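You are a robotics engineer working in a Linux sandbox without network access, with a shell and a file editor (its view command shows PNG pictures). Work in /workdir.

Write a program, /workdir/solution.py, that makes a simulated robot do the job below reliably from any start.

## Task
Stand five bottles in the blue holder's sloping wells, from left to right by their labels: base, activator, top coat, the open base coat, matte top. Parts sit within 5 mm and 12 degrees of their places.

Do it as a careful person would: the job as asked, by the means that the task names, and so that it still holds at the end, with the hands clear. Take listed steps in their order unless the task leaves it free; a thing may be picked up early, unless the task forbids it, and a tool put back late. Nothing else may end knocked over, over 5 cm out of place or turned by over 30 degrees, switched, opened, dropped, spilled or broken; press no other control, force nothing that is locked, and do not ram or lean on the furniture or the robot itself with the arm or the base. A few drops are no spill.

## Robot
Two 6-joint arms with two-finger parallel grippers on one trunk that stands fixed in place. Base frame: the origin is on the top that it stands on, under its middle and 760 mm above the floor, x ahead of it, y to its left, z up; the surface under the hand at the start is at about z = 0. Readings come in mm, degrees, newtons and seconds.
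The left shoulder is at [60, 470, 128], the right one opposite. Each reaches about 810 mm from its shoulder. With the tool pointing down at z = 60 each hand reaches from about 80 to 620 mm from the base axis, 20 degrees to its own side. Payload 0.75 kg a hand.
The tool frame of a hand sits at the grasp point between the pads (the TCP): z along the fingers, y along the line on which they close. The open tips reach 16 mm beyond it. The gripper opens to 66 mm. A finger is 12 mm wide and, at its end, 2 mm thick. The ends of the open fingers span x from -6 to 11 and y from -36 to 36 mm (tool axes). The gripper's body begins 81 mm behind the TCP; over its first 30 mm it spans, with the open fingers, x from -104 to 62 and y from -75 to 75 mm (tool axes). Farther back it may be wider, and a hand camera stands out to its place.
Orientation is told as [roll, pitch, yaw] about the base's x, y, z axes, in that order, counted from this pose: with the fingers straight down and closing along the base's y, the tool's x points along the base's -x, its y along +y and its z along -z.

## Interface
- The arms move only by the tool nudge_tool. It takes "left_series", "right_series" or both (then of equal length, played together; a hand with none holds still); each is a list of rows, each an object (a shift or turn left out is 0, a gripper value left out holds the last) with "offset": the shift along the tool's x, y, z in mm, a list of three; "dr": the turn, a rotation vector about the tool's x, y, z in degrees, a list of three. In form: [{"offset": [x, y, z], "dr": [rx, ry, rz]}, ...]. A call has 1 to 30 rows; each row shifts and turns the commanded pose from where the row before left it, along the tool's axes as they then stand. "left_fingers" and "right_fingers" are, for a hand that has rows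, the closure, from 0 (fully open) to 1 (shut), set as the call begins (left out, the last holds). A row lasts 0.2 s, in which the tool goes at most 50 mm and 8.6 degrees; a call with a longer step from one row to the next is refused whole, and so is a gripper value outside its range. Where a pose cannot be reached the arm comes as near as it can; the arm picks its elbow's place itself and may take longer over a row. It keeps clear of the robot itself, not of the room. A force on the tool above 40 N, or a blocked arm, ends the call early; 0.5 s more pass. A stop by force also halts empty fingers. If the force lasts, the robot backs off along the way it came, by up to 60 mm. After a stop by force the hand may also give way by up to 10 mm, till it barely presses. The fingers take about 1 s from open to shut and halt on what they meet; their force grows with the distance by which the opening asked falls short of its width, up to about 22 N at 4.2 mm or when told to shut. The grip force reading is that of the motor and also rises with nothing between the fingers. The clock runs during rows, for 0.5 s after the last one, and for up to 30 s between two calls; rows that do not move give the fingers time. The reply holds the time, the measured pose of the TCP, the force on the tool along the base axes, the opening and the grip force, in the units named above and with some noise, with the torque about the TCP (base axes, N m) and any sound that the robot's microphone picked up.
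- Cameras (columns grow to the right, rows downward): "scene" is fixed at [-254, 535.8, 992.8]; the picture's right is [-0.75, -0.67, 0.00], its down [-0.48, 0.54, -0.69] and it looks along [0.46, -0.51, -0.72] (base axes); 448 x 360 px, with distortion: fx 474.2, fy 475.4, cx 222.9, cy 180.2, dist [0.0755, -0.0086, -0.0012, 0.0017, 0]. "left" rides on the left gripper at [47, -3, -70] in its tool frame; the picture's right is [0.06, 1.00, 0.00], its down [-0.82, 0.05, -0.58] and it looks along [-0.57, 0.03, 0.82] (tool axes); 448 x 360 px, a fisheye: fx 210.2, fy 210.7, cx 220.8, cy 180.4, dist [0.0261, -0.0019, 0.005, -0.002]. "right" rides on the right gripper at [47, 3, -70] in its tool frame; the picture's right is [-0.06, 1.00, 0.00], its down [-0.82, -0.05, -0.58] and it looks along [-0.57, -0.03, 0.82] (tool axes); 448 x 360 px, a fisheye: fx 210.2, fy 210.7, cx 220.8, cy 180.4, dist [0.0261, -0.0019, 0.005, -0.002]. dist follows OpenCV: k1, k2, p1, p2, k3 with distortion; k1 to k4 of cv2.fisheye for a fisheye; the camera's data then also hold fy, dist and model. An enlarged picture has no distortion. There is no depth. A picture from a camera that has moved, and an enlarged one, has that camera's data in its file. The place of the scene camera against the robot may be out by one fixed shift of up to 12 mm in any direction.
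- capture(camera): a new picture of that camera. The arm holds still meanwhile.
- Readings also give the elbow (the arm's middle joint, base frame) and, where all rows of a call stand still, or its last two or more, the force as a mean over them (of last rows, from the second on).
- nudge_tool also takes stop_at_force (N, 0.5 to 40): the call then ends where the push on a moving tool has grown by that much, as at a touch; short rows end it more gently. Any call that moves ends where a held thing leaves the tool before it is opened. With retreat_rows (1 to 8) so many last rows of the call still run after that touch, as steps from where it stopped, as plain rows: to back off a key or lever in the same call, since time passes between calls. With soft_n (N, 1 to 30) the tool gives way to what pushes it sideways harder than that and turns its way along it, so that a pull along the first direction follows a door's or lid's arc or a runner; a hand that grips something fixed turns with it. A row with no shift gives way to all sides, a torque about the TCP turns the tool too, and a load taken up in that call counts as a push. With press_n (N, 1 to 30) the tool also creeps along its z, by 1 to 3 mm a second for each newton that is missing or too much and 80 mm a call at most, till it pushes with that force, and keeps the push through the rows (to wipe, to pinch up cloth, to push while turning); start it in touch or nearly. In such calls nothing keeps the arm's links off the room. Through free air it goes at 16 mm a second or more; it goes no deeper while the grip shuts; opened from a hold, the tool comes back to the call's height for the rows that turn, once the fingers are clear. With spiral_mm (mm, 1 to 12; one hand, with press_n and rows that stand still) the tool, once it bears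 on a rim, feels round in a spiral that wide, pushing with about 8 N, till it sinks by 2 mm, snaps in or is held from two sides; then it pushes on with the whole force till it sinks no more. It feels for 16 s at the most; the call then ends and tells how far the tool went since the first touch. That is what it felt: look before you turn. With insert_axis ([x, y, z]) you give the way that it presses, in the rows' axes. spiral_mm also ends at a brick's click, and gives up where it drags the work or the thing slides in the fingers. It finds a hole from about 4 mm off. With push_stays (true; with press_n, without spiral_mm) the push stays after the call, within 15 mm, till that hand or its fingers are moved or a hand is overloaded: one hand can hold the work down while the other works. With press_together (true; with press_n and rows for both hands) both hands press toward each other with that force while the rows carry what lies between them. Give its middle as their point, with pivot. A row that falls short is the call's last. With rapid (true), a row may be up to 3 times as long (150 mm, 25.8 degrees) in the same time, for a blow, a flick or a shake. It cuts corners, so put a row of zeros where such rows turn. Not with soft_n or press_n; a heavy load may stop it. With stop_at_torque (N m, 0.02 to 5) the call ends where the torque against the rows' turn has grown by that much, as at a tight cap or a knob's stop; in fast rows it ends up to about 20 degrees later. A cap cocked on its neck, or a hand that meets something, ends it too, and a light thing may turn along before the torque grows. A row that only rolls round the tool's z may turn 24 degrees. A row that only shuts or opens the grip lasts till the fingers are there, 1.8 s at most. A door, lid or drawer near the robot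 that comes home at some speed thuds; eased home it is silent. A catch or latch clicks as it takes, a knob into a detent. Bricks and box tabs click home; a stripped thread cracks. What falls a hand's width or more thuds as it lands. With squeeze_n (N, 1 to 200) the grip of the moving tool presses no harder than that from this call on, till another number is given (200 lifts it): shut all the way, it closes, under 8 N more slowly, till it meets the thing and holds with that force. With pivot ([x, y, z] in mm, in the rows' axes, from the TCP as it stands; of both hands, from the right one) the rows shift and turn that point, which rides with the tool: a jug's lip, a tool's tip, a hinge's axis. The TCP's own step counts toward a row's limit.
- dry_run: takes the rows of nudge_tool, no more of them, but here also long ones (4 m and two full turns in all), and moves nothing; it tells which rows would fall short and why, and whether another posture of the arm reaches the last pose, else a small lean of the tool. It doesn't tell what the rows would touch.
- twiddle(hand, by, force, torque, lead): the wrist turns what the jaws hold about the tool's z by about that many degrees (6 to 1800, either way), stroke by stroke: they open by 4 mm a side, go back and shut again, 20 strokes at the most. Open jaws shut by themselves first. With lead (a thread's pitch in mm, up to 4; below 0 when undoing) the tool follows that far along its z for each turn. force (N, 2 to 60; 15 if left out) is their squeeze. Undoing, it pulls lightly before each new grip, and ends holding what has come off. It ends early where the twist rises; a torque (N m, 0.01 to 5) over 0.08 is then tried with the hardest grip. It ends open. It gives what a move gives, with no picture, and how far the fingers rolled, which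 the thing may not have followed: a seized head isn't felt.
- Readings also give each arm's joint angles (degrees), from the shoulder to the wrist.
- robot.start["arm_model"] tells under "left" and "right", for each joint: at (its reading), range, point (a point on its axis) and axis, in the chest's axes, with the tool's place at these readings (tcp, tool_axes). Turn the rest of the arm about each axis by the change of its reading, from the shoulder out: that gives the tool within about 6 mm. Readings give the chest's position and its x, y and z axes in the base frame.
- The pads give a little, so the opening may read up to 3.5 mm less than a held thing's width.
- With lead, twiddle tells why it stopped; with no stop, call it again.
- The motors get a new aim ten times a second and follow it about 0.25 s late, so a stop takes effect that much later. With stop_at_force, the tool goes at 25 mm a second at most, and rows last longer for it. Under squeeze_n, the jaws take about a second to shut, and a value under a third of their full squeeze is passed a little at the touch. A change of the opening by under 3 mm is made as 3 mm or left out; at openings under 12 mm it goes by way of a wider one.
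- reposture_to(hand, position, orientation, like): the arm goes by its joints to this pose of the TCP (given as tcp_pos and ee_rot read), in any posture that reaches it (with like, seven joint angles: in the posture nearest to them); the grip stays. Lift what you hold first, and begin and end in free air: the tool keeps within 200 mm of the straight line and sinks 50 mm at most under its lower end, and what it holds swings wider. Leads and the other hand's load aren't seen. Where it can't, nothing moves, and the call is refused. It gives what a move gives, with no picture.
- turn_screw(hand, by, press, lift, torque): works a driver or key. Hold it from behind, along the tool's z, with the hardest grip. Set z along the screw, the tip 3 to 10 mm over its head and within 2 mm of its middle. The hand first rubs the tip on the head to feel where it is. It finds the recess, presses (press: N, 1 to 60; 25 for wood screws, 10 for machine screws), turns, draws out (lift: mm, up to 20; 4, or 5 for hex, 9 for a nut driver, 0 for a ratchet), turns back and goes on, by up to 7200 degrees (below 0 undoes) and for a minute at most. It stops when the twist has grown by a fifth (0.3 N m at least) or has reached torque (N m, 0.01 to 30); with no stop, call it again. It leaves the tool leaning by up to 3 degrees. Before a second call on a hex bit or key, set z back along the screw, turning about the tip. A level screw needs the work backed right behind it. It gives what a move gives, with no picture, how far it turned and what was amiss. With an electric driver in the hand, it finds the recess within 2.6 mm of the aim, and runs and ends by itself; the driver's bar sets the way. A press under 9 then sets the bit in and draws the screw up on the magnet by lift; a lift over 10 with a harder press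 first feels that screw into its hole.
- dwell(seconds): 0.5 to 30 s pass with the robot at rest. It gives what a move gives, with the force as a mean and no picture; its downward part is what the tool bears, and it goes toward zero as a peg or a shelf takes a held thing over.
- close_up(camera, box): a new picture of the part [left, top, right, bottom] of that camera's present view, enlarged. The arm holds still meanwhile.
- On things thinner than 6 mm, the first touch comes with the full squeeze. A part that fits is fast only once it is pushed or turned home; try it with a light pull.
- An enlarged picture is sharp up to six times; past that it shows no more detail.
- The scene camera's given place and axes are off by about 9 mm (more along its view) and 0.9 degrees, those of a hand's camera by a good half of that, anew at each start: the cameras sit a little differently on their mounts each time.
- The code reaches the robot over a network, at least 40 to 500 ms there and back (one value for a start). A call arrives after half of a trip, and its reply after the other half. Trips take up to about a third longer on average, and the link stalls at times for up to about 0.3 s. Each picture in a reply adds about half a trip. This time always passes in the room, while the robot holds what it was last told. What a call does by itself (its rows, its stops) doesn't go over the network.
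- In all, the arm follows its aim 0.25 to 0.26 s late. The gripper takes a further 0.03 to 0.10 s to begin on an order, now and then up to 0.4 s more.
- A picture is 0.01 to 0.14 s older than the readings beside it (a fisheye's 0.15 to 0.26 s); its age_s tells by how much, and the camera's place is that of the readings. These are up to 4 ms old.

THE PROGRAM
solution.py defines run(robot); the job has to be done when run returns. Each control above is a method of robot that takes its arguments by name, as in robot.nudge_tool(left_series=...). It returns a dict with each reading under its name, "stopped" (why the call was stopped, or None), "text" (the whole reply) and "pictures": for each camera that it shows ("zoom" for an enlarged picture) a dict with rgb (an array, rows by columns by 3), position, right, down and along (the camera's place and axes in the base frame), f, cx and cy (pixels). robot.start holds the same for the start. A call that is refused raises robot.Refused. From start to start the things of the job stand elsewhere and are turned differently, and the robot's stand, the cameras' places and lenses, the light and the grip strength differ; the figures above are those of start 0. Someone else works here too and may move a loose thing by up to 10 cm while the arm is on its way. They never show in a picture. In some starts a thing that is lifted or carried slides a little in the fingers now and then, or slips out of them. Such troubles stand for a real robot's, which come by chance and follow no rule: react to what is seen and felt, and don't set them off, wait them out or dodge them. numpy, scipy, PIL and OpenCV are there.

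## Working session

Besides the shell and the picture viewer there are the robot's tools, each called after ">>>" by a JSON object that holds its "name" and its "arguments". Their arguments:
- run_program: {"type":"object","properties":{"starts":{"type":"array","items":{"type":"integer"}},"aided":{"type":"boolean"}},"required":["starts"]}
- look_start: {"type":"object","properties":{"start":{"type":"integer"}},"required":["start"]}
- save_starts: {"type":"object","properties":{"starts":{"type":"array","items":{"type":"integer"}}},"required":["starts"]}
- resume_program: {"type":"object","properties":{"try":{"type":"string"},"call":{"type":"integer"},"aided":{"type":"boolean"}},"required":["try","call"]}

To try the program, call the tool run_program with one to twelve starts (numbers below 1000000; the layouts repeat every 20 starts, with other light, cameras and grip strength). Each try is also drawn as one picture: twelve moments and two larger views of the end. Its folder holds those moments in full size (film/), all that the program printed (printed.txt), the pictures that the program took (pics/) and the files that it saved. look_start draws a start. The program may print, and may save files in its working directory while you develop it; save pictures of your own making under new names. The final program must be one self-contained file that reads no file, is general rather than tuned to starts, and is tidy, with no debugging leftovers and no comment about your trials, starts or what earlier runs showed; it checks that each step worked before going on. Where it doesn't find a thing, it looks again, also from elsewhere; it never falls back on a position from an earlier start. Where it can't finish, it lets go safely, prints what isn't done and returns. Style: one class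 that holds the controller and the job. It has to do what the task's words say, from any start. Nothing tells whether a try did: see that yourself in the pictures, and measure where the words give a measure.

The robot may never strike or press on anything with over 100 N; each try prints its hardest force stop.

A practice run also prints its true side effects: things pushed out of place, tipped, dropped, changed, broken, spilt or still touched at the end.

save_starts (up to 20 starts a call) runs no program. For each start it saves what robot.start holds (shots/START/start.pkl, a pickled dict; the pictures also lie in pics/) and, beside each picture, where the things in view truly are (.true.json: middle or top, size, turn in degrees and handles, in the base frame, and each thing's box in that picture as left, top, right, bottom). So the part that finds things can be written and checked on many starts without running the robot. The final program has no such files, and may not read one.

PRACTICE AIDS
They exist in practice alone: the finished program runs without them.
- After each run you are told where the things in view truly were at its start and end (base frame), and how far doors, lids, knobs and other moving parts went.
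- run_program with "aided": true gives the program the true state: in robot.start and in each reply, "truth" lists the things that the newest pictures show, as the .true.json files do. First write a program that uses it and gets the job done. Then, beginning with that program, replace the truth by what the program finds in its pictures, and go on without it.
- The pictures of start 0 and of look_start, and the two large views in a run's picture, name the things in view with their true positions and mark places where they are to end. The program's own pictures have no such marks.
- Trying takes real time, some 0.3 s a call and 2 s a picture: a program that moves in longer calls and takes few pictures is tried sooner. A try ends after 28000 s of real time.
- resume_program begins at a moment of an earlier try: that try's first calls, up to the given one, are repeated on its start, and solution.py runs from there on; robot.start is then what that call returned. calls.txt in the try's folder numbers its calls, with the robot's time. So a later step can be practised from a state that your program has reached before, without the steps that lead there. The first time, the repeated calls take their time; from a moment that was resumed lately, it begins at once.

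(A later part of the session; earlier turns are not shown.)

View /workdir/v/scene0.png

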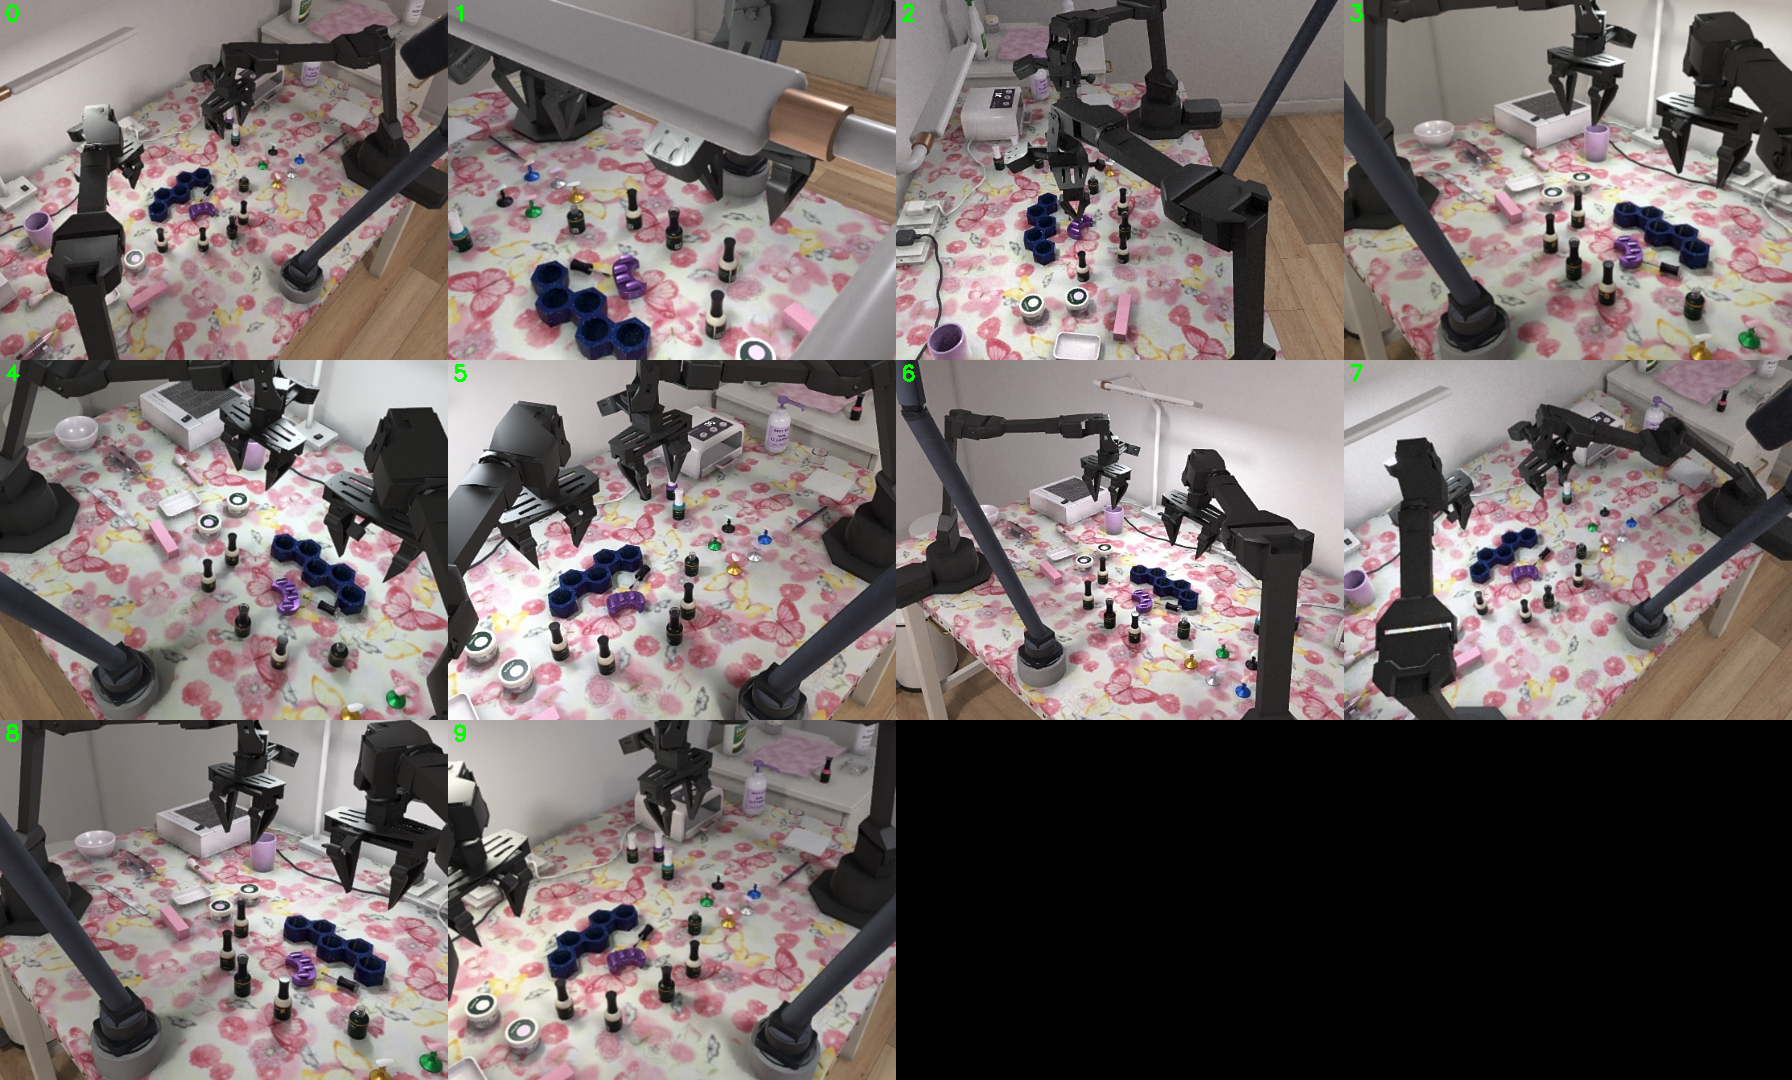

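View /workdir/v/scene1.png

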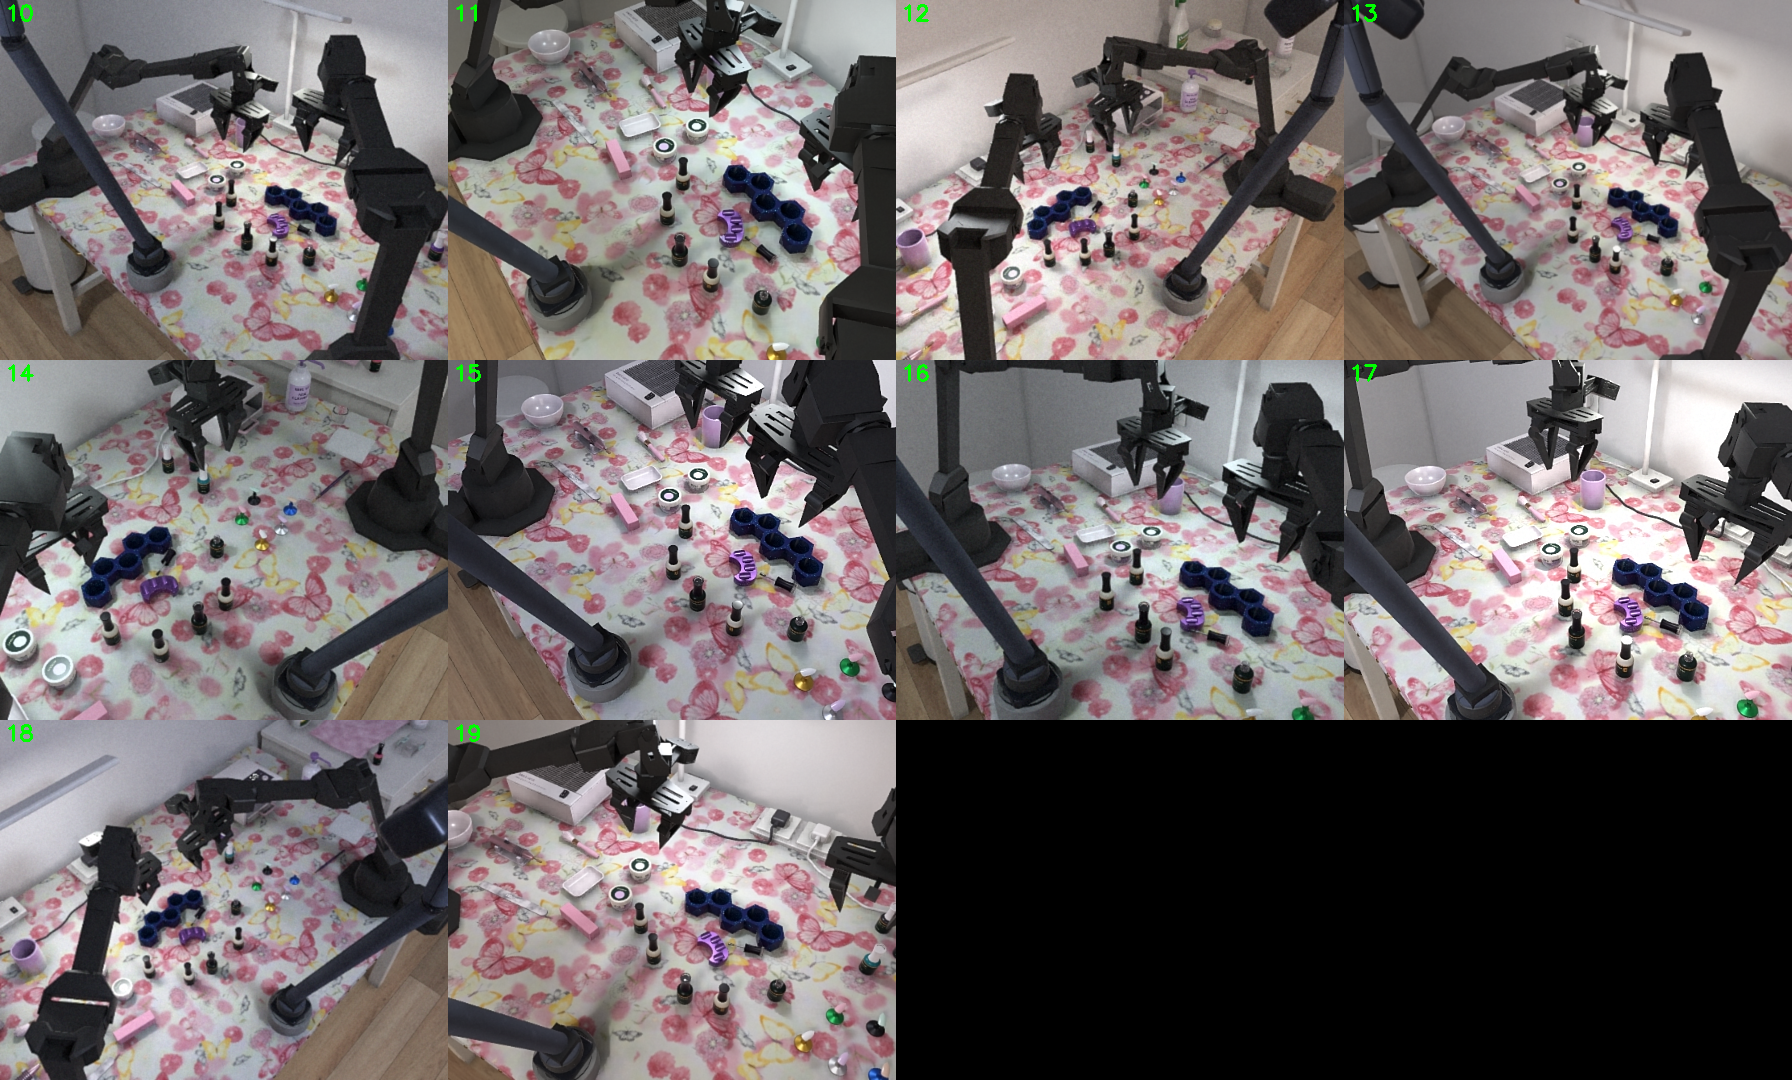

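View /workdir/v/right0.png

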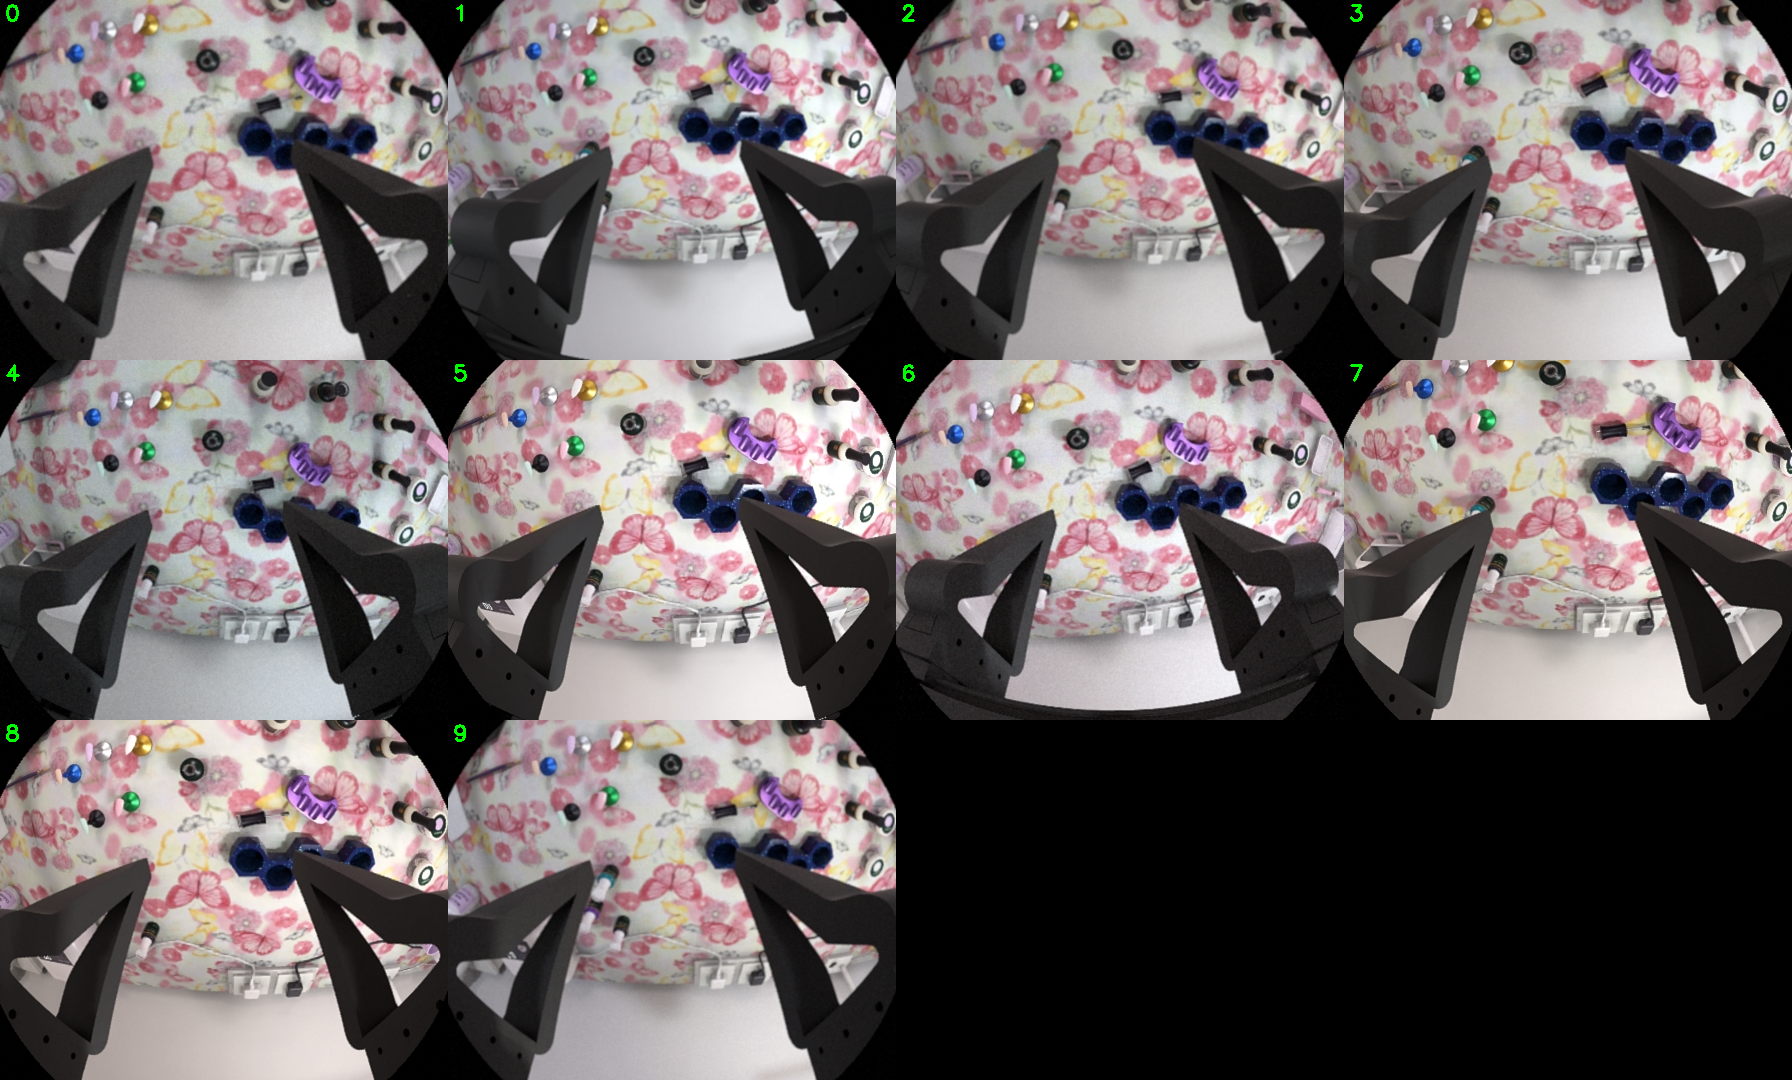

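```bash
cd /workdir; python3 -c "
import json, pickle
import numpy as np
names=set()
for s in range(20):
    t={}
    for c in ['scene','left','right']:
        for th in json.load(open(f'shots/{s}/pics/000_{c}.true.json'))['things']:
            t[th['name']]=th; names.add(th['name'])
    print(s, ' | '.join(f\"{n.split()[0]} {t[n]['centre'][0]:.0f},{t[n]['centre'][1]:.0f},{t[n]['yaw']:.0f}\" for n in ['dip base bottle','activator bottle','top coat bottle','base coat gel bottle','matte top coat bottle','base coat gel brush cap','lilac powder jar'] if n in t))
print(names)
for s in range(20):
    d=pickle.load(open(f'shots/{s}/start.pkl','rb'))
    from scipy.spatial.transform import Rotation as R
    for h in ['left','right']:
        p=d['pictures'][h]
        Rt=R.from_euler('xyz',d[h+'_ee_rot'],degrees=True).as_matrix()@np.diag([-1,1,-1])
        print(s,h,np.round(Rt.T@(p['position']-d[h+'_tcp_pos']),1),np.round(Rt.T@p['along'],3),np.round(Rt.T@p['right'],3),p['f'],p['cx'],p['cy'],p['dist'],p['model'],p['rgb'].shape)
"
```

```text
0 dip 239,78,-23 | activator 220,-52,-110 | top 313,149,-55 | base 294,-140,-93 | matte 212,1,-44 | base 354,-52,15 | lilac 325,225,-75
1 dip 218,113,-41 | activator 222,-78,-112 | top 309,154,-62 | base 290,-150,-89 | matte 215,6,-57 | base 345,-58,18 | lilac 325,225,-75
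2 dip 222,105,-60 | activator 211,-49,-117 | top 313,150,-57 | base 283,-140,-97 | matte 212,33,-72 | base 349,-57,11 | lilac 325,225,-75
3 dip 223,107,-56 | activator 209,-54,-89 | top 314,133,-70 | base 290,-162,-82 | matte 209,25,-62 | base 334,-64,25
4 dip 230,68,-53 | activator 217,-130,-96 | top 307,85,-69 | base 294,-190,-93 | matte 213,-45,-70 | base 354,-102,14 | lilac 325,175,-75
5 dip 242,112,-56 | activator 224,-65,-98 | top 319,148,-58 | base 293,-152,-91 | matte 202,-8,-47 | base 351,-62,16 | lilac 325,225,-75
6 dip 214,89,-31 | activator 205,-77,-79 | top 318,143,-42 | base 296,-147,-89 | matte 202,1,-54 | base 350,-55,19 | lilac 325,225,-75
7 dip 221,181,-45 | activator 206,17,-94 | top 314,243,-61 | base 264,-51,-97 | matte 212,114,-85 | base 330,32,11
8 dip 234,50,-24 | activator 222,-97,-90 | top 318,105,-52 | base 279,-195,-97 | matte 210,-16,-75 | base 346,-112,10 | lilac 325,175,-75
9 dip 240,116,-42 | activator 208,-58,-97 | top 319,148,-58 | base 275,-153,-95 | matte 211,15,-70 | base 339,-67,12 | lilac 325,225,-75
10 dip 219,8,-54 | activator 220,-162,-101 | top 304,49,-58 | base 282,-220,-99 | matte 217,-88,-75 | lilac 325,125,-75
11 dip 238,37,-18 | activator 223,-117,-97 | top 310,89,-60 | base 266,-194,-99 | matte 207,-47,-48 | base 335,-112,9 | lilac 325,175,-75
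12 dip 239,73,-48 | activator 202,-68,-76 | top 301,131,-71 | base 283,-160,-91 | matte 213,15,-69 | base 341,-70,16 | lilac 325,225,-75
13 dip 213,-24,-52 | activator 210,-162,-90 | top 310,50,-65 | base 287,-254,-90 | matte 204,-105,-62 | lilac 325,125,-75
14 dip 224,95,-12 | activator 202,-54,-83 | top 313,126,-56 | base 294,-140,-93 | matte 207,14,-38 | lilac 325,225,-75
15 dip 214,78,-59 | activator 217,-79,-111 | top 298,142,-33 | base 290,-152,-89 | matte 203,-2,-36 | lilac 325,225,-75
16 dip 212,114,-57 | activator 208,-58,-119 | top 303,142,-68 | base 279,-158,-75 | matte 218,10,-46 | base 310,-56,32 | lilac 325,225,-75
17 dip 245,90,-58 | activator 223,-76,-88 | top 319,148,-58 | base 292,-146,-89 | matte 207,21,-65 | base 347,-55,18
18 dip 233,94,-36 | activator 214,-62,-121 | top 319,148,-58 | base 294,-140,-93 | matte 214,35,-73 | base 354,-52,15
19 dip 244,-9,-50 | activator 219,-167,-98 | top 291,52,-50 | base 294,-240,-93 | matte 203,-101,-58 | lilac 325,125,-75
{'base coat gel brush cap', 'activator bottle', 'lilac powder jar', 'black-stand nail tip', 'gold tip stand', 'white powder jar', 'white powder lid', 'matte top coat brush cap', 'green tip stand', 'hexagon bottle holder', 'teal marble ink bottle', 'silver-stand nail tip', 'top coat brush cap', 'teal marble ink brush cap', 'top coat bottle', 'glitter finger rest', 'base coat gel bottle', 'activator brush cap', 'lilac powder lid', 'dip tray', 'dip base brush cap', 'buffing block', 'matte top coat bottle', 'green-stand nail tip', 'gold-stand nail tip', 'dip base bottle'}
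0 left [ 47.7  -2.8 -69.8] [-0.574  0.034  0.818] [0.06  0.998 0.001] 210.2 220.8 180.4 [ 0.0261 -0.0019  0.005  -0.002 ] fisheye (360, 448, 3)
0 right [ 47.3   3.7 -69.5] [-0.574 -0.035  0.818] [-0.058  0.998  0.002] 210.2 220.8 180.4 [ 0.0261 -0.0019  0.005  -0.002 ] fisheye (360, 448, 3)
1 left [ 47.1  -2.4 -69.4] [-0.574  0.035  0.818] [ 0.059  0.998 -0.001] 210.2 220.8 180.4 [ 0.0261 -0.0019  0.005  -0.002 ] fisheye (360, 448, 3)
1 right [ 46.2   2.6 -69.7] [-0.574 -0.034  0.818] [-0.06   0.998 -0.001] 210.2 220.8 180.4 [ 0.0261 -0.0019  0.005  -0.002 ] fisheye (360, 448, 3)
2 left [ 47.1  -2.5 -69.6] [-0.574  0.035  0.818] [ 0.059  0.998 -0.001] 210.2 220.8 180.4 [ 0.0261 -0.0019  0.005  -0.002 ] fisheye (360, 448, 3)
2 right [ 46.1   2.9 -69.6] [-0.574 -0.034  0.818] [-0.06   0.998 -0.001] 210.2 220.8 180.4 [ 0.0261 -0.0019  0.005  -0.002 ] fisheye (360, 448, 3)
3 left [ 47.5  -3.  -69.6] [-0.575  0.035  0.817] [ 0.06   0.998 -0.   ] 210.2 220.8 180.4 [ 0.0261 -0.0019  0.005  -0.002 ] fisheye (360, 448, 3)
3 right [ 48.5   2.8 -69.7] [-0.574 -0.034  0.818] [-0.06   0.998 -0.   ] 210.2 220.8 180.4 [ 0.0261 -0.0019  0.005  -0.002 ] fisheye (360, 448, 3)
4 left [ 47.7  -2.6 -69. ] [-0.574  0.033  0.818] [0.058 0.998 0.001] 210.2 220.8 180.4 [ 0.0261 -0.0019  0.005  -0.002 ] fisheye (360, 448, 3)
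4 right [ 46.4   3.9 -69.8] [-0.573 -0.035  0.819] [-0.06   0.998  0.001] 210.2 220.8 180.4 [ 0.0261 -0.0019  0.005  -0.002 ] fisheye (360, 448, 3)
5 left [ 47.7  -2.8 -69.7] [-0.574  0.034  0.818] [0.06  0.998 0.   ] 210.2 220.8 180.4 [ 0.0261 -0.0019  0.005  -0.002 ] fisheye (360, 448, 3)
5 right [ 48.2   3.6 -69.7] [-0.574 -0.034  0.818] [-0.059  0.998 -0.001] 210.2 220.8 180.4 [ 0.0261 -0.0019  0.005  -0.002 ] fisheye (360, 448, 3)
6 left [ 47.2  -2.3 -69.6] [-0.575  0.034  0.818] [0.06  0.998 0.   ] 210.2 220.8 180.4 [ 0.0261 -0.0019  0.005  -0.002 ] fisheye (360, 448, 3)
6 right [ 43.7   3.2 -65.7] [-0.575 -0.035  0.817] [-0.06   0.998  0.001] 210.2 220.8 180.4 [ 0.0261 -0.0019  0.005  -0.002 ] fisheye (360, 448, 3)
7 left [ 47.2  -2.4 -69.6] [-0.573  0.032  0.819] [0.059 0.998 0.002] 210.2 220.8 180.4 [ 0.0261 -0.0019  0.005  -0.002 ] fisheye (360, 448, 3)
7 right [ 46.1   2.5 -69.9] [-0.573 -0.037  0.819] [-0.06   0.998  0.003] 210.2 220.8 180.4 [ 0.0261 -0.0019  0.005  -0.002 ] fisheye (360, 448, 3)
8 left [ 47.3  -3.2 -69.8] [-0.574  0.034  0.818] [0.06  0.998 0.001] 210.2 220.8 180.4 [ 0.0261 -0.0019  0.005  -0.002 ] fisheye (360, 448, 3)
8 right [ 48.6   2.6 -69.6] [-0.574 -0.034  0.818] [-0.059  0.998  0.   ] 210.2 220.8 180.4 [ 0.0261 -0.0019  0.005  -0.002 ] fisheye (360, 448, 3)
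9 left [ 47.9  -3.  -69.2] [-0.575  0.035  0.817] [ 0.06   0.998 -0.   ] 210.2 220.8 180.4 [ 0.0261 -0.0019  0.005  -0.002 ] fisheye (360, 448, 3)
9 right [ 47.6   4.1 -69.6] [-0.574 -0.034  0.818] [-0.059  0.998 -0.   ] 210.2 220.8 180.4 [ 0.0261 -0.0019  0.005  -0.002 ] fisheye (360, 448, 3)
10 left [ 46.8  -2.5 -69.6] [-0.576  0.034  0.817] [ 0.059  0.998 -0.   ] 210.2 220.8 180.4 [ 0.0261 -0.0019  0.005  -0.002 ] fisheye (360, 448, 3)
10 right [ 46.6   2.1 -70. ] [-0.576 -0.034  0.817] [-0.061  0.998 -0.002] 210.2 220.8 180.4 [ 0.0261 -0.0019  0.005  -0.002 ] fisheye (360, 448, 3)
11 left [ 46.9  -2.6 -69.6] [-0.573  0.036  0.819] [ 0.06   0.998 -0.001] 210.2 220.8 180.4 [ 0.0261 -0.0019  0.005  -0.002 ] fisheye (360, 448, 3)
11 right [ 46.    1.7 -69.9] [-0.573 -0.032  0.819] [-0.06   0.998 -0.003] 210.2 220.8 180.4 [ 0.0261 -0.0019  0.005  -0.002 ] fisheye (360, 448, 3)
12 left [ 47.7  -2.4 -69.4] [-0.573  0.034  0.819] [ 0.059  0.998 -0.   ] 210.2 220.8 180.4 [ 0.0261 -0.0019  0.005  -0.002 ] fisheye (360, 448, 3)
12 right [ 46.8   4.1 -69.6] [-0.573 -0.033  0.819] [-0.061  0.998 -0.002] 210.2 220.8 180.4 [ 0.0261 -0.0019  0.005  -0.002 ] fisheye (360, 448, 3)
13 left [ 47.8  -2.8 -69.2] [-0.575  0.032  0.817] [0.057 0.998 0.001] 210.2 220.8 180.4 [ 0.0261 -0.0019  0.005  -0.002 ] fisheye (360, 448, 3)
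13 right [ 47.5   3.8 -69.7] [-0.574 -0.037  0.818] [-0.063  0.998  0.001] 210.2 220.8 180.4 [ 0.0261 -0.0019  0.005  -0.002 ] fisheye (360, 448, 3)
14 left [ 47.6  -2.8 -69.6] [-0.574  0.033  0.818] [0.06  0.998 0.002] 210.2 220.8 180.4 [ 0.0261 -0.0019  0.005  -0.002 ] fisheye (360, 448, 3)
14 right [ 47.2   3.8 -69.8] [-0.574 -0.036  0.818] [-0.06   0.998  0.002] 210.2 220.8 180.4 [ 0.0261 -0.0019  0.005  -0.002 ] fisheye (360, 448, 3)
15 left [ 47.3  -3.5 -69.6] [-0.576  0.034  0.817] [0.06  0.998 0.001] 210.2 220.8 180.4 [ 0.0261 -0.0019  0.005  -0.002 ] fisheye (360, 448, 3)
15 right [ 48.    2.2 -69.6] [-0.575 -0.035  0.818] [-0.06   0.998  0.   ] 210.2 220.8 180.4 [ 0.0261 -0.0019  0.005  -0.002 ] fisheye (360, 448, 3)
16 left [ 47.6  -2.7 -69.6] [-0.574  0.035  0.818] [0.061 0.998 0.001] 210.2 220.8 180.4 [ 0.0261 -0.0019  0.005  -0.002 ] fisheye (360, 448, 3)
16 right [ 47.3   3.9 -70. ] [-0.574 -0.035  0.818] [-0.06   0.998  0.   ] 210.2 220.8 180.4 [ 0.0261 -0.0019  0.005  -0.002 ] fisheye (360, 448, 3)
17 left [ 46.9  -3.  -69.7] [-0.573  0.034  0.819] [ 0.058  0.998 -0.   ] 210.2 220.8 180.4 [ 0.0261 -0.0019  0.005  -0.002 ] fisheye (360, 448, 3)
17 right [ 47.9   2.1 -69.9] [-0.573 -0.035  0.819] [-0.059  0.998  0.001] 210.2 220.8 180.4 [ 0.0261 -0.0019  0.005  -0.002 ] fisheye (360, 448, 3)
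18 left [ 47.3  -2.4 -69.2] [-0.573  0.033  0.819] [0.059 0.998 0.001] 210.2 220.8 180.4 [ 0.0261 -0.0019  0.005  -0.002 ] fisheye (360, 448, 3)
18 right [ 46.5   3.6 -69.7] [-0.574 -0.035  0.818] [-0.061  0.998  0.001] 210.2 220.8 180.4 [ 0.0261 -0.0019  0.005  -0.002 ] fisheye (360, 448, 3)
19 left [ 47.5  -3.3 -70. ] [-0.572  0.036  0.819] [ 0.06   0.998 -0.002] 210.2 220.8 180.4 [ 0.0261 -0.0019  0.005  -0.002 ] fisheye (360, 448, 3)
19 right [ 47.9   3.5 -70.1] [-0.573 -0.034  0.819] [-0.061  0.998 -0.001] 210.2 220.8 180.4 [ 0.0261 -0.0019  0.005  -0.002 ] fisheye (360, 448, 3)
```

```bash
cd /workdir; python3 -c "
import json, pickle
for s in range(20):
    t={}
    for c in ['scene','left','right']:
        for th in json.load(open(f'shots/{s}/pics/000_{c}.true.json'))['things']:
            t[th['name']]=th
    for n in ['hexagon bottle holder','glitter finger rest']:
        if n in t: print(s,t[n])
"
cat > solution.py <<'EOF'
import numpy as np, pickle
from scipy.spatial.transform import Rotation as R
def run(robot):
    s=robot.start
    print(s.keys())
    print([m for m in dir(robot) if not m.startswith('_')])
    print(s.get('truth'))
    r=robot.close_up(camera='right',box=[220,80,400,200])
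    print({k:v for k,v in r.items() if k not in('pictures','truth')})
    print({k:{a:b for a,b in v.items() if a!='rgb'} for k,v in r['pictures'].items()}, r['pictures']['zoom']['rgb'].shape)
    r=robot.close_up(camera='scene',box=[140,150,260,260])
    print({k:{a:b for a,b in v.items() if a!='rgb'} for k,v in r['pictures'].items()}, r['pictures']['zoom']['rgb'].shape)
    r=robot.close_up(camera='right',box=[0,0,448,360])
    print({k:{a:b for a,b in v.items() if a!='rgb'} for k,v in r['pictures'].items()}, r['pictures']['zoom']['rgb'].shape)
    r=robot.close_up(camera='right',box=[260,100,335,160])
    print({k:{a:b for a,b in v.items() if a!='rgb'} for k,v in r['pictures'].items()}, r['pictures']['zoom']['rgb'].shape)
    r=robot.close_up(camera='left',box=[140,20,215,80])
    r=robot.capture(camera='left')
    print(r['text'])
    r=robot.nudge_tool(left_series=[{'offset':[0,0,-10]}])
    print(r['text'], list(r['pictures']))
    r=robot.dry_run(left_series=[{'offset':[0,0,-10]}])
    print({k:v for k,v in r.items() if k not in('pictures','truth')})
    r=robot.dry_run(left_series=[{'offset':[0,0,-1000]}])
    print({k:v for k,v in r.items() if k not in('pictures','truth')})
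EOF
```

```text
3 {'name': 'hexagon bottle holder', 'centre': [412.0, 0.0, 15.0], 'size': [220.0, 78.0, 30.0], 'yaw': -90.0, 'tilt': 0, 'foot_top_z': [0.0, 30.0], 'box': [226, 105, 374, 168]}
3 {'name': 'glitter finger rest', 'centre': [319.0, 2.0, 11.0], 'size': [70.0, 63.0, 22.0], 'yaw': -90.0, 'tilt': 0, 'foot_top_z': [0.0, 22.0], 'box': [280, 45, 339, 100]}
5 {'name': 'glitter finger rest', 'centre': [319.0, 2.0, 11.0], 'size': [70.0, 63.0, 22.0], 'yaw': -90.0, 'tilt': 0, 'foot_top_z': [0.0, 22.0], 'box': [276, 55, 332, 106]}
6 {'name': 'glitter finger rest', 'centre': [319.0, 2.0, 11.0], 'size': [70.0, 63.0, 22.0], 'yaw': -90.0, 'tilt': 0, 'foot_top_z': [0.0, 22.0], 'box': [263, 61, 316, 106]}
7 {'name': 'hexagon bottle holder', 'centre': [412.0, 100.0, 15.0], 'size': [220.0, 78.0, 30.0], 'yaw': -90.0, 'tilt': 0, 'foot_top_z': [0.0, 30.0], 'box': [245, 100, 392, 164]}
7 {'name': 'glitter finger rest', 'centre': [319.0, 102.0, 11.0], 'size': [70.0, 63.0, 22.0], 'yaw': -90.0, 'tilt': 0, 'foot_top_z': [0.0, 22.0], 'box': [302, 38, 362, 96]}
8 {'name': 'glitter finger rest', 'centre': [319.0, -48.0, 11.0], 'size': [70.0, 63.0, 22.0], 'yaw': -90.0, 'tilt': 0, 'foot_top_z': [0.0, 22.0], 'box': [283, 52, 340, 106]}
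10 {'name': 'hexagon bottle holder', 'centre': [412.0, -100.0, 15.0], 'size': [220.0, 78.0, 30.0], 'yaw': -90.0, 'tilt': 0, 'foot_top_z': [0.0, 30.0], 'box': [228, 133, 338, 176]}
10 {'name': 'glitter finger rest', 'centre': [319.0, -98.0, 11.0], 'size': [70.0, 63.0, 22.0], 'yaw': -90.0, 'tilt': 0, 'foot_top_z': [0.0, 22.0], 'box': [269, 90, 309, 128]}
12 {'name': 'glitter finger rest', 'centre': [319.0, 2.0, 11.0], 'size': [70.0, 63.0, 22.0], 'yaw': -90.0, 'tilt': 0, 'foot_top_z': [0.0, 22.0], 'box': [253, 104, 295, 143]}
13 {'name': 'hexagon bottle holder', 'centre': [412.0, -100.0, 15.0], 'size': [220.0, 78.0, 30.0], 'yaw': -90.0, 'tilt': 0, 'foot_top_z': [0.0, 30.0], 'box': [241, 131, 346, 173]}
13 {'name': 'glitter finger rest', 'centre': [319.0, -98.0, 11.0], 'size': [70.0, 63.0, 22.0], 'yaw': -90.0, 'tilt': 0, 'foot_top_z': [0.0, 22.0], 'box': [280, 88, 320, 125]}
15 {'name': 'hexagon bottle holder', 'centre': [412.0, 0.0, 15.0], 'size': [220.0, 78.0, 30.0], 'yaw': -90.0, 'tilt': 0, 'foot_top_z': [0.0, 30.0], 'box': [212, 133, 323, 184]}
15 {'name': 'glitter finger rest', 'centre': [319.0, 2.0, 11.0], 'size': [70.0, 63.0, 22.0], 'yaw': -90.0, 'tilt': 0, 'foot_top_z': [0.0, 22.0], 'box': [252, 89, 297, 128]}
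16 {'name': 'glitter finger rest', 'centre': [319.0, 2.0, 11.0], 'size': [70.0, 63.0, 22.0], 'yaw': -90.0, 'tilt': 0, 'foot_top_z': [0.0, 22.0], 'box': [278, 46, 336, 100]}
18 {'name': 'hexagon bottle holder', 'centre': [412.0, 0.0, 15.0], 'size': [220.0, 78.0, 30.0], 'yaw': -90.0, 'tilt': 0, 'foot_top_z': [0.0, 30.0], 'box': [218, 94, 376, 161]}
18 {'name': 'glitter finger rest', 'centre': [319.0, 2.0, 11.0], 'size': [70.0, 63.0, 22.0], 'yaw': -90.0, 'tilt': 0, 'foot_top_z': [0.0, 22.0], 'box': [277, 29, 340, 88]}
```

>>> {"name": "run_program", "arguments": {"starts": [0], "aided": true}}

```text
start 0: the program ran to its end; ended at 3 s after 9 calls; force stops 0; side effects: none; picture: runs/003_start0/film.png
truly, at the start (base frame, mm): dip base bottle middle [239.0, 78.0, 26.0], turned -23.0 degrees; activator bottle middle [220.0, -52.0, 26.0], turned -110.0 degrees; top coat bottle middle [313.0, 149.0, 26.0], turned -55.0 degrees; base coat gel bottle middle [294.0, -140.0, 26.0], turned -93.0 degrees; matte top coat bottle middle [212.0, 1.0, 26.0], turned -44.0 degrees; top coat brush cap middle [313.0, 149.0, 42.0], turned -55.0 degrees; lilac powder lid middle [325.0, 225.0, 28.0], turned -75.0 degrees; white powder lid middle [415.0, 235.0, 28.0], turned -65.0 degrees; activator brush cap middle [220.0, -52.0, 42.0], turned -110.0 degrees; lilac powder jar middle [325.0, 225.0, 15.0], turned -75.0 degrees; white powder jar middle [415.0, 235.0, 15.0], turned -65.0 degrees; base coat gel brush cap middle [354.0, -52.0, 9.0], turned 15.0 degrees; green-stand nail tip middle [311.0, -246.0, 36.0], turned -20.0 degrees; gold-stand nail tip middle [236.0, -216.0, 36.0], turned -28.0 degrees; matte top coat brush cap middle [212.0, 1.0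, 40.0], turned -44.0 degrees; teal marble ink brush cap middle [435.0, -265.0, 40.0], turned -115.0 degrees
truly, at the end (base frame, mm): dip base bottle middle [239.0, 78.0, 26.0], turned -23.0 degrees; activator bottle middle [220.0, -52.0, 26.0], turned -110.0 degrees; top coat bottle middle [313.0, 149.0, 26.0], turned -55.0 degrees; base coat gel bottle middle [294.0, -140.0, 26.0], turned -93.0 degrees; matte top coat bottle middle [212.0, 1.0, 26.0], turned -44.0 degrees; top coat brush cap middle [313.0, 149.0, 42.0], turned -55.0 degrees; lilac powder lid middle [325.0, 225.0, 28.0], turned -75.0 degrees; white powder lid middle [415.0, 235.0, 28.0], turned -65.0 degrees; activator brush cap middle [220.0, -52.0, 42.0], turned -110.0 degrees; base coat gel brush cap middle [354.0, -52.0, 9.0], turned 15.0 degrees; green-stand nail tip middle [311.0, -246.0, 36.0], turned -20.0 degrees; lilac powder jar middle [325.0, 225.0, 15.0], turned -75.0 degrees; white powder jar middle [415.0, 235.0, 15.0], turned -65.0 degrees; gold-stand nail tip middle [236.0, -216.0, 36.0], turned -28.0 degrees; matte top coat brush cap middle [212.0, 1.0, 40.0], turned -44.0 degrees; teal marble ink brush cap middle [435.0, -265.0, 40.0], turned -115.0 degrees
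ble ink brush cap', 'centre': [435.0, -265.0, 40.0], 'size': [19.0, 19.0, 70.0], 'yaw': -115.0, 'tilt': 0, 'foot_top_z': [6.0, 75.0]}]
{'stopped': None, 'text': '1.73 times; it has an f, cx and cy of its own', '1.73 times; it has an f, cx and cy of its own': ''}
{'zoom': {'position': array([ 284.4, -117.3,  287.2]), 'right': array([ 0.0542,  0.9984, -0.0115]), 'down': array([ 0.8229, -0.0382,  0.5669]), 'along': array([ 0.5656, -0.0401, -0.8237]), 'f': 363.3, 'cx': 1.3, 'cy': 326.4, 'age_s': 0.219}} (448, 448, 3)
{'zoom': {'position': array([-254. ,  535.8,  992.8]), 'right': array([-0.7452, -0.6669,  0.    ]), 'down': array([-0.4832,  0.5399, -0.6892]), 'along': array([ 0.4596, -0.5136, -0.7246]), 'f': 1550.3, 'cx': 298.5, 'cy': 98.4, 'age_s': 0.038}} (358, 448, 3)
{'zoom': {'position': array([ 284.5, -117.4,  287.2]), 'right': array([ 0.0544,  0.9984, -0.0124]), 'down': array([ 0.8222, -0.0377,  0.5679]), 'along': array([ 0.5666, -0.0411, -0.8229]), 'f': 104.4, 'cx': 223.8, 'cy': 223.8, 'age_s': 0.237}} (448, 448, 3)
{'zoom': {'position': array([ 284.5, -117.4,  287.2]), 'right': array([ 0.0544,  0.9984, -0.0124]), 'down': array([ 0.8222, -0.0376,  0.5679]), 'along': array([ 0.5666, -0.0411, -0.8229]), 'f': 1014.6, 'cx': -192.1, 'cy': 498.2, 'age_s': 0.246}} (448, 448, 3)
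taken
t: 2.7
left_tcp_pos: [367.9, 195.2, 226.1]
left_ee_rot: [0.7, 0.8, -0.3]
left_contact_force: [-0.9, 0.4, -1.0]
left_wrist_torque: [-0.03, -0.06, -0.05]
left_finger_gap: 66.1
left_grip_force: 0.0
left_joint angles: [41.8, 11.2, 0.0, 75.9, 0.0, 93.9, 41.4]
left_elbow: [146.9, 392.1, 411.0]
right_tcp_pos: [331.2, -121.6, 217.3]
right_ee_rot: [-0.6, 0.5, 0.3]
right_contact_force: [-0.1, 0.1, -1.0]
right_wrist_torque: [0.09, -0.02, -0.03]
right_finger_gap: 66.1
right_grip_force: 0.0
right_joint angles: [52.1, 17.1, 0.0, 69.2, 0.0, 94.6, 51.8]
right_elbow: [148.9, -356.1, 396.8]
left joints allow a turn about the tool's z of: [210.0, -130.0]
chest position: [0.0, 0.2, 127.9]
chest axes: [[1.0, 0.0, 0.0], [0.0, 1.0, 0.0], [0.0, 0.0, 1.0]] []
{'stopped': None, 'text': 'every row is in reach', 'every row is in reach': ''}
{'stopped': None, 'text': 'left hand would fall short: row 1 (row 1: joint 5 at its end (1 is at the shoulder); short by 875.0 mm and 0.0 degrees; no clear posture reaches the last pose from here)', 'left hand would fall short': 'row 1 (row 1: joint 5 at its end (1 is at the shoulder); short by 875.0 mm and 0.0 degrees; no clear posture reaches the last pose from here)'}
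```

```bash
cd /workdir; ls -R runs/003_start0; cat runs/003_start0/calls.txt; head -c 1200 runs/003_start0/printed.txt; cat > mont.py <<'EOF'
import sys, cv2, numpy as np
def mont(files,out,cols=3,scale=1.0):
    ims=[cv2.imread(f) if isinstance(f,str) else f for f in files]
    H=max(i.shape[0] for i in ims); W=max(i.shape[1] for i in ims)
    o=[]
    for f,i in zip(files,ims):
        c=np.zeros((H,W,3),np.uint8); c[:i.shape[0],:i.shape[1]]=i
        if scale!=1: c=cv2.resize(c,None,fx=scale,fy=scale,interpolation=cv2.INTER_CUBIC if scale>1 else cv2.INTER_AREA)
        if isinstance(f,str): cv2.putText(c,f.split('/')[-1][:-4],(3,14),0,0.5,(0,255,0),1)
        o.append(c)
    while len(o)%cols: o.append(np.zeros_like(o[0]))
    cv2.imwrite(out,np.vstack([np.hstack(o[i:i+cols]) for i in range(0,len(o),cols)]))
if __name__=='__main__':
    mont(sys.argv[4:],sys.argv[1],int(sys.argv[2]),float(sys.argv[3]))
EOF
python3 mont.py v/a.png 3 1.3 runs/003_start0/pics/*zoom*.png
```

```text
runs/003_start0:
calls.txt
film
film.png
pics
printed.txt
solution.py

runs/003_start0/film:
00_0s.png
01_0s.png
02_0s.png
03_0s.png
04_0s.png
05_0s.png
06_3s.png
07_3s.png
08_3s.png
09_3s.png
10_3s.png
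11_3s.png

runs/003_start0/pics:
000_left.json
000_left.png
000_right.json
000_right.png
000_scene.json
000_scene.png
001_zoom.json
001_zoom.png
002_zoom.json
002_zoom.png
003_zoom.json
003_zoom.png
004_zoom.json
004_zoom.png
005_zoom.json
005_zoom.png
006_left.json
006_left.png
1 0.1 s close_up
2 0.4 s close_up
3 0.7 s close_up
4 1.1 s close_up
5 1.4 s close_up
6 1.7 s capture
7 2.7 s nudge_tool
8 2.9 s dry_run
9 3.1 s dry_run
dict_keys(['stopped', 'text', 't', 'left_tcp_pos', 'left_ee_rot', 'left_contact_force', 'left_wrist_torque', 'left_finger_gap', 'left_grip_force', 'left_joint angles', 'left_elbow', 'right_tcp_pos', 'right_ee_rot', 'right_contact_force', 'right_wrist_torque', 'right_finger_gap', 'right_grip_force', 'right_joint angles', 'right_elbow', 'chest position', 'chest axes', 'truth', 'pictures', 'arm_model'])
['Refused', 'start']
[{'name': 'dip base bottle', 'centre': [239.0, 78.0, 26.0], 'size': [29.0, 29.0, 52.0], 'yaw': -23.0, 'tilt': 0, 'foot_top_z': [0.0, 53.0]}, {'name': 'activator bottle', 'centre': [220.0, -52.0, 26.0], 'size': [29.0, 29.0, 52.0], 'yaw': -110.0, 'tilt': 0, 'foot_top_z': [0.0, 53.0]}, {'name': 'top coat bottle', 'centre': [313.0, 149.0, 26.0], 'size': [29.0, 29.0, 52.0], 'yaw': -55.0, 'tilt': 0, 'foot_top_z': [0.0, 53.0]}, {'name': 'base coat gel bottle', 'centre': [294.0, -140.0, 26.0], 'size': [29.0, 29.0, 52.0], 'yaw': -93.0, 'tilt': 0, 'foot_top_z': [0.0, 53.0]}, {'name': 'matte top coat bottle', 'centre': [212.0, 1.0, 26.0], 'size': [29.0, 29.0, 52.0], 'yaw': -44.0, 'tilt': 0, 'foot_top_z': [0.0, 53.0]}, {'name': 'top coat brush cap', 'centre': [313.0, 149.0, 42
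```

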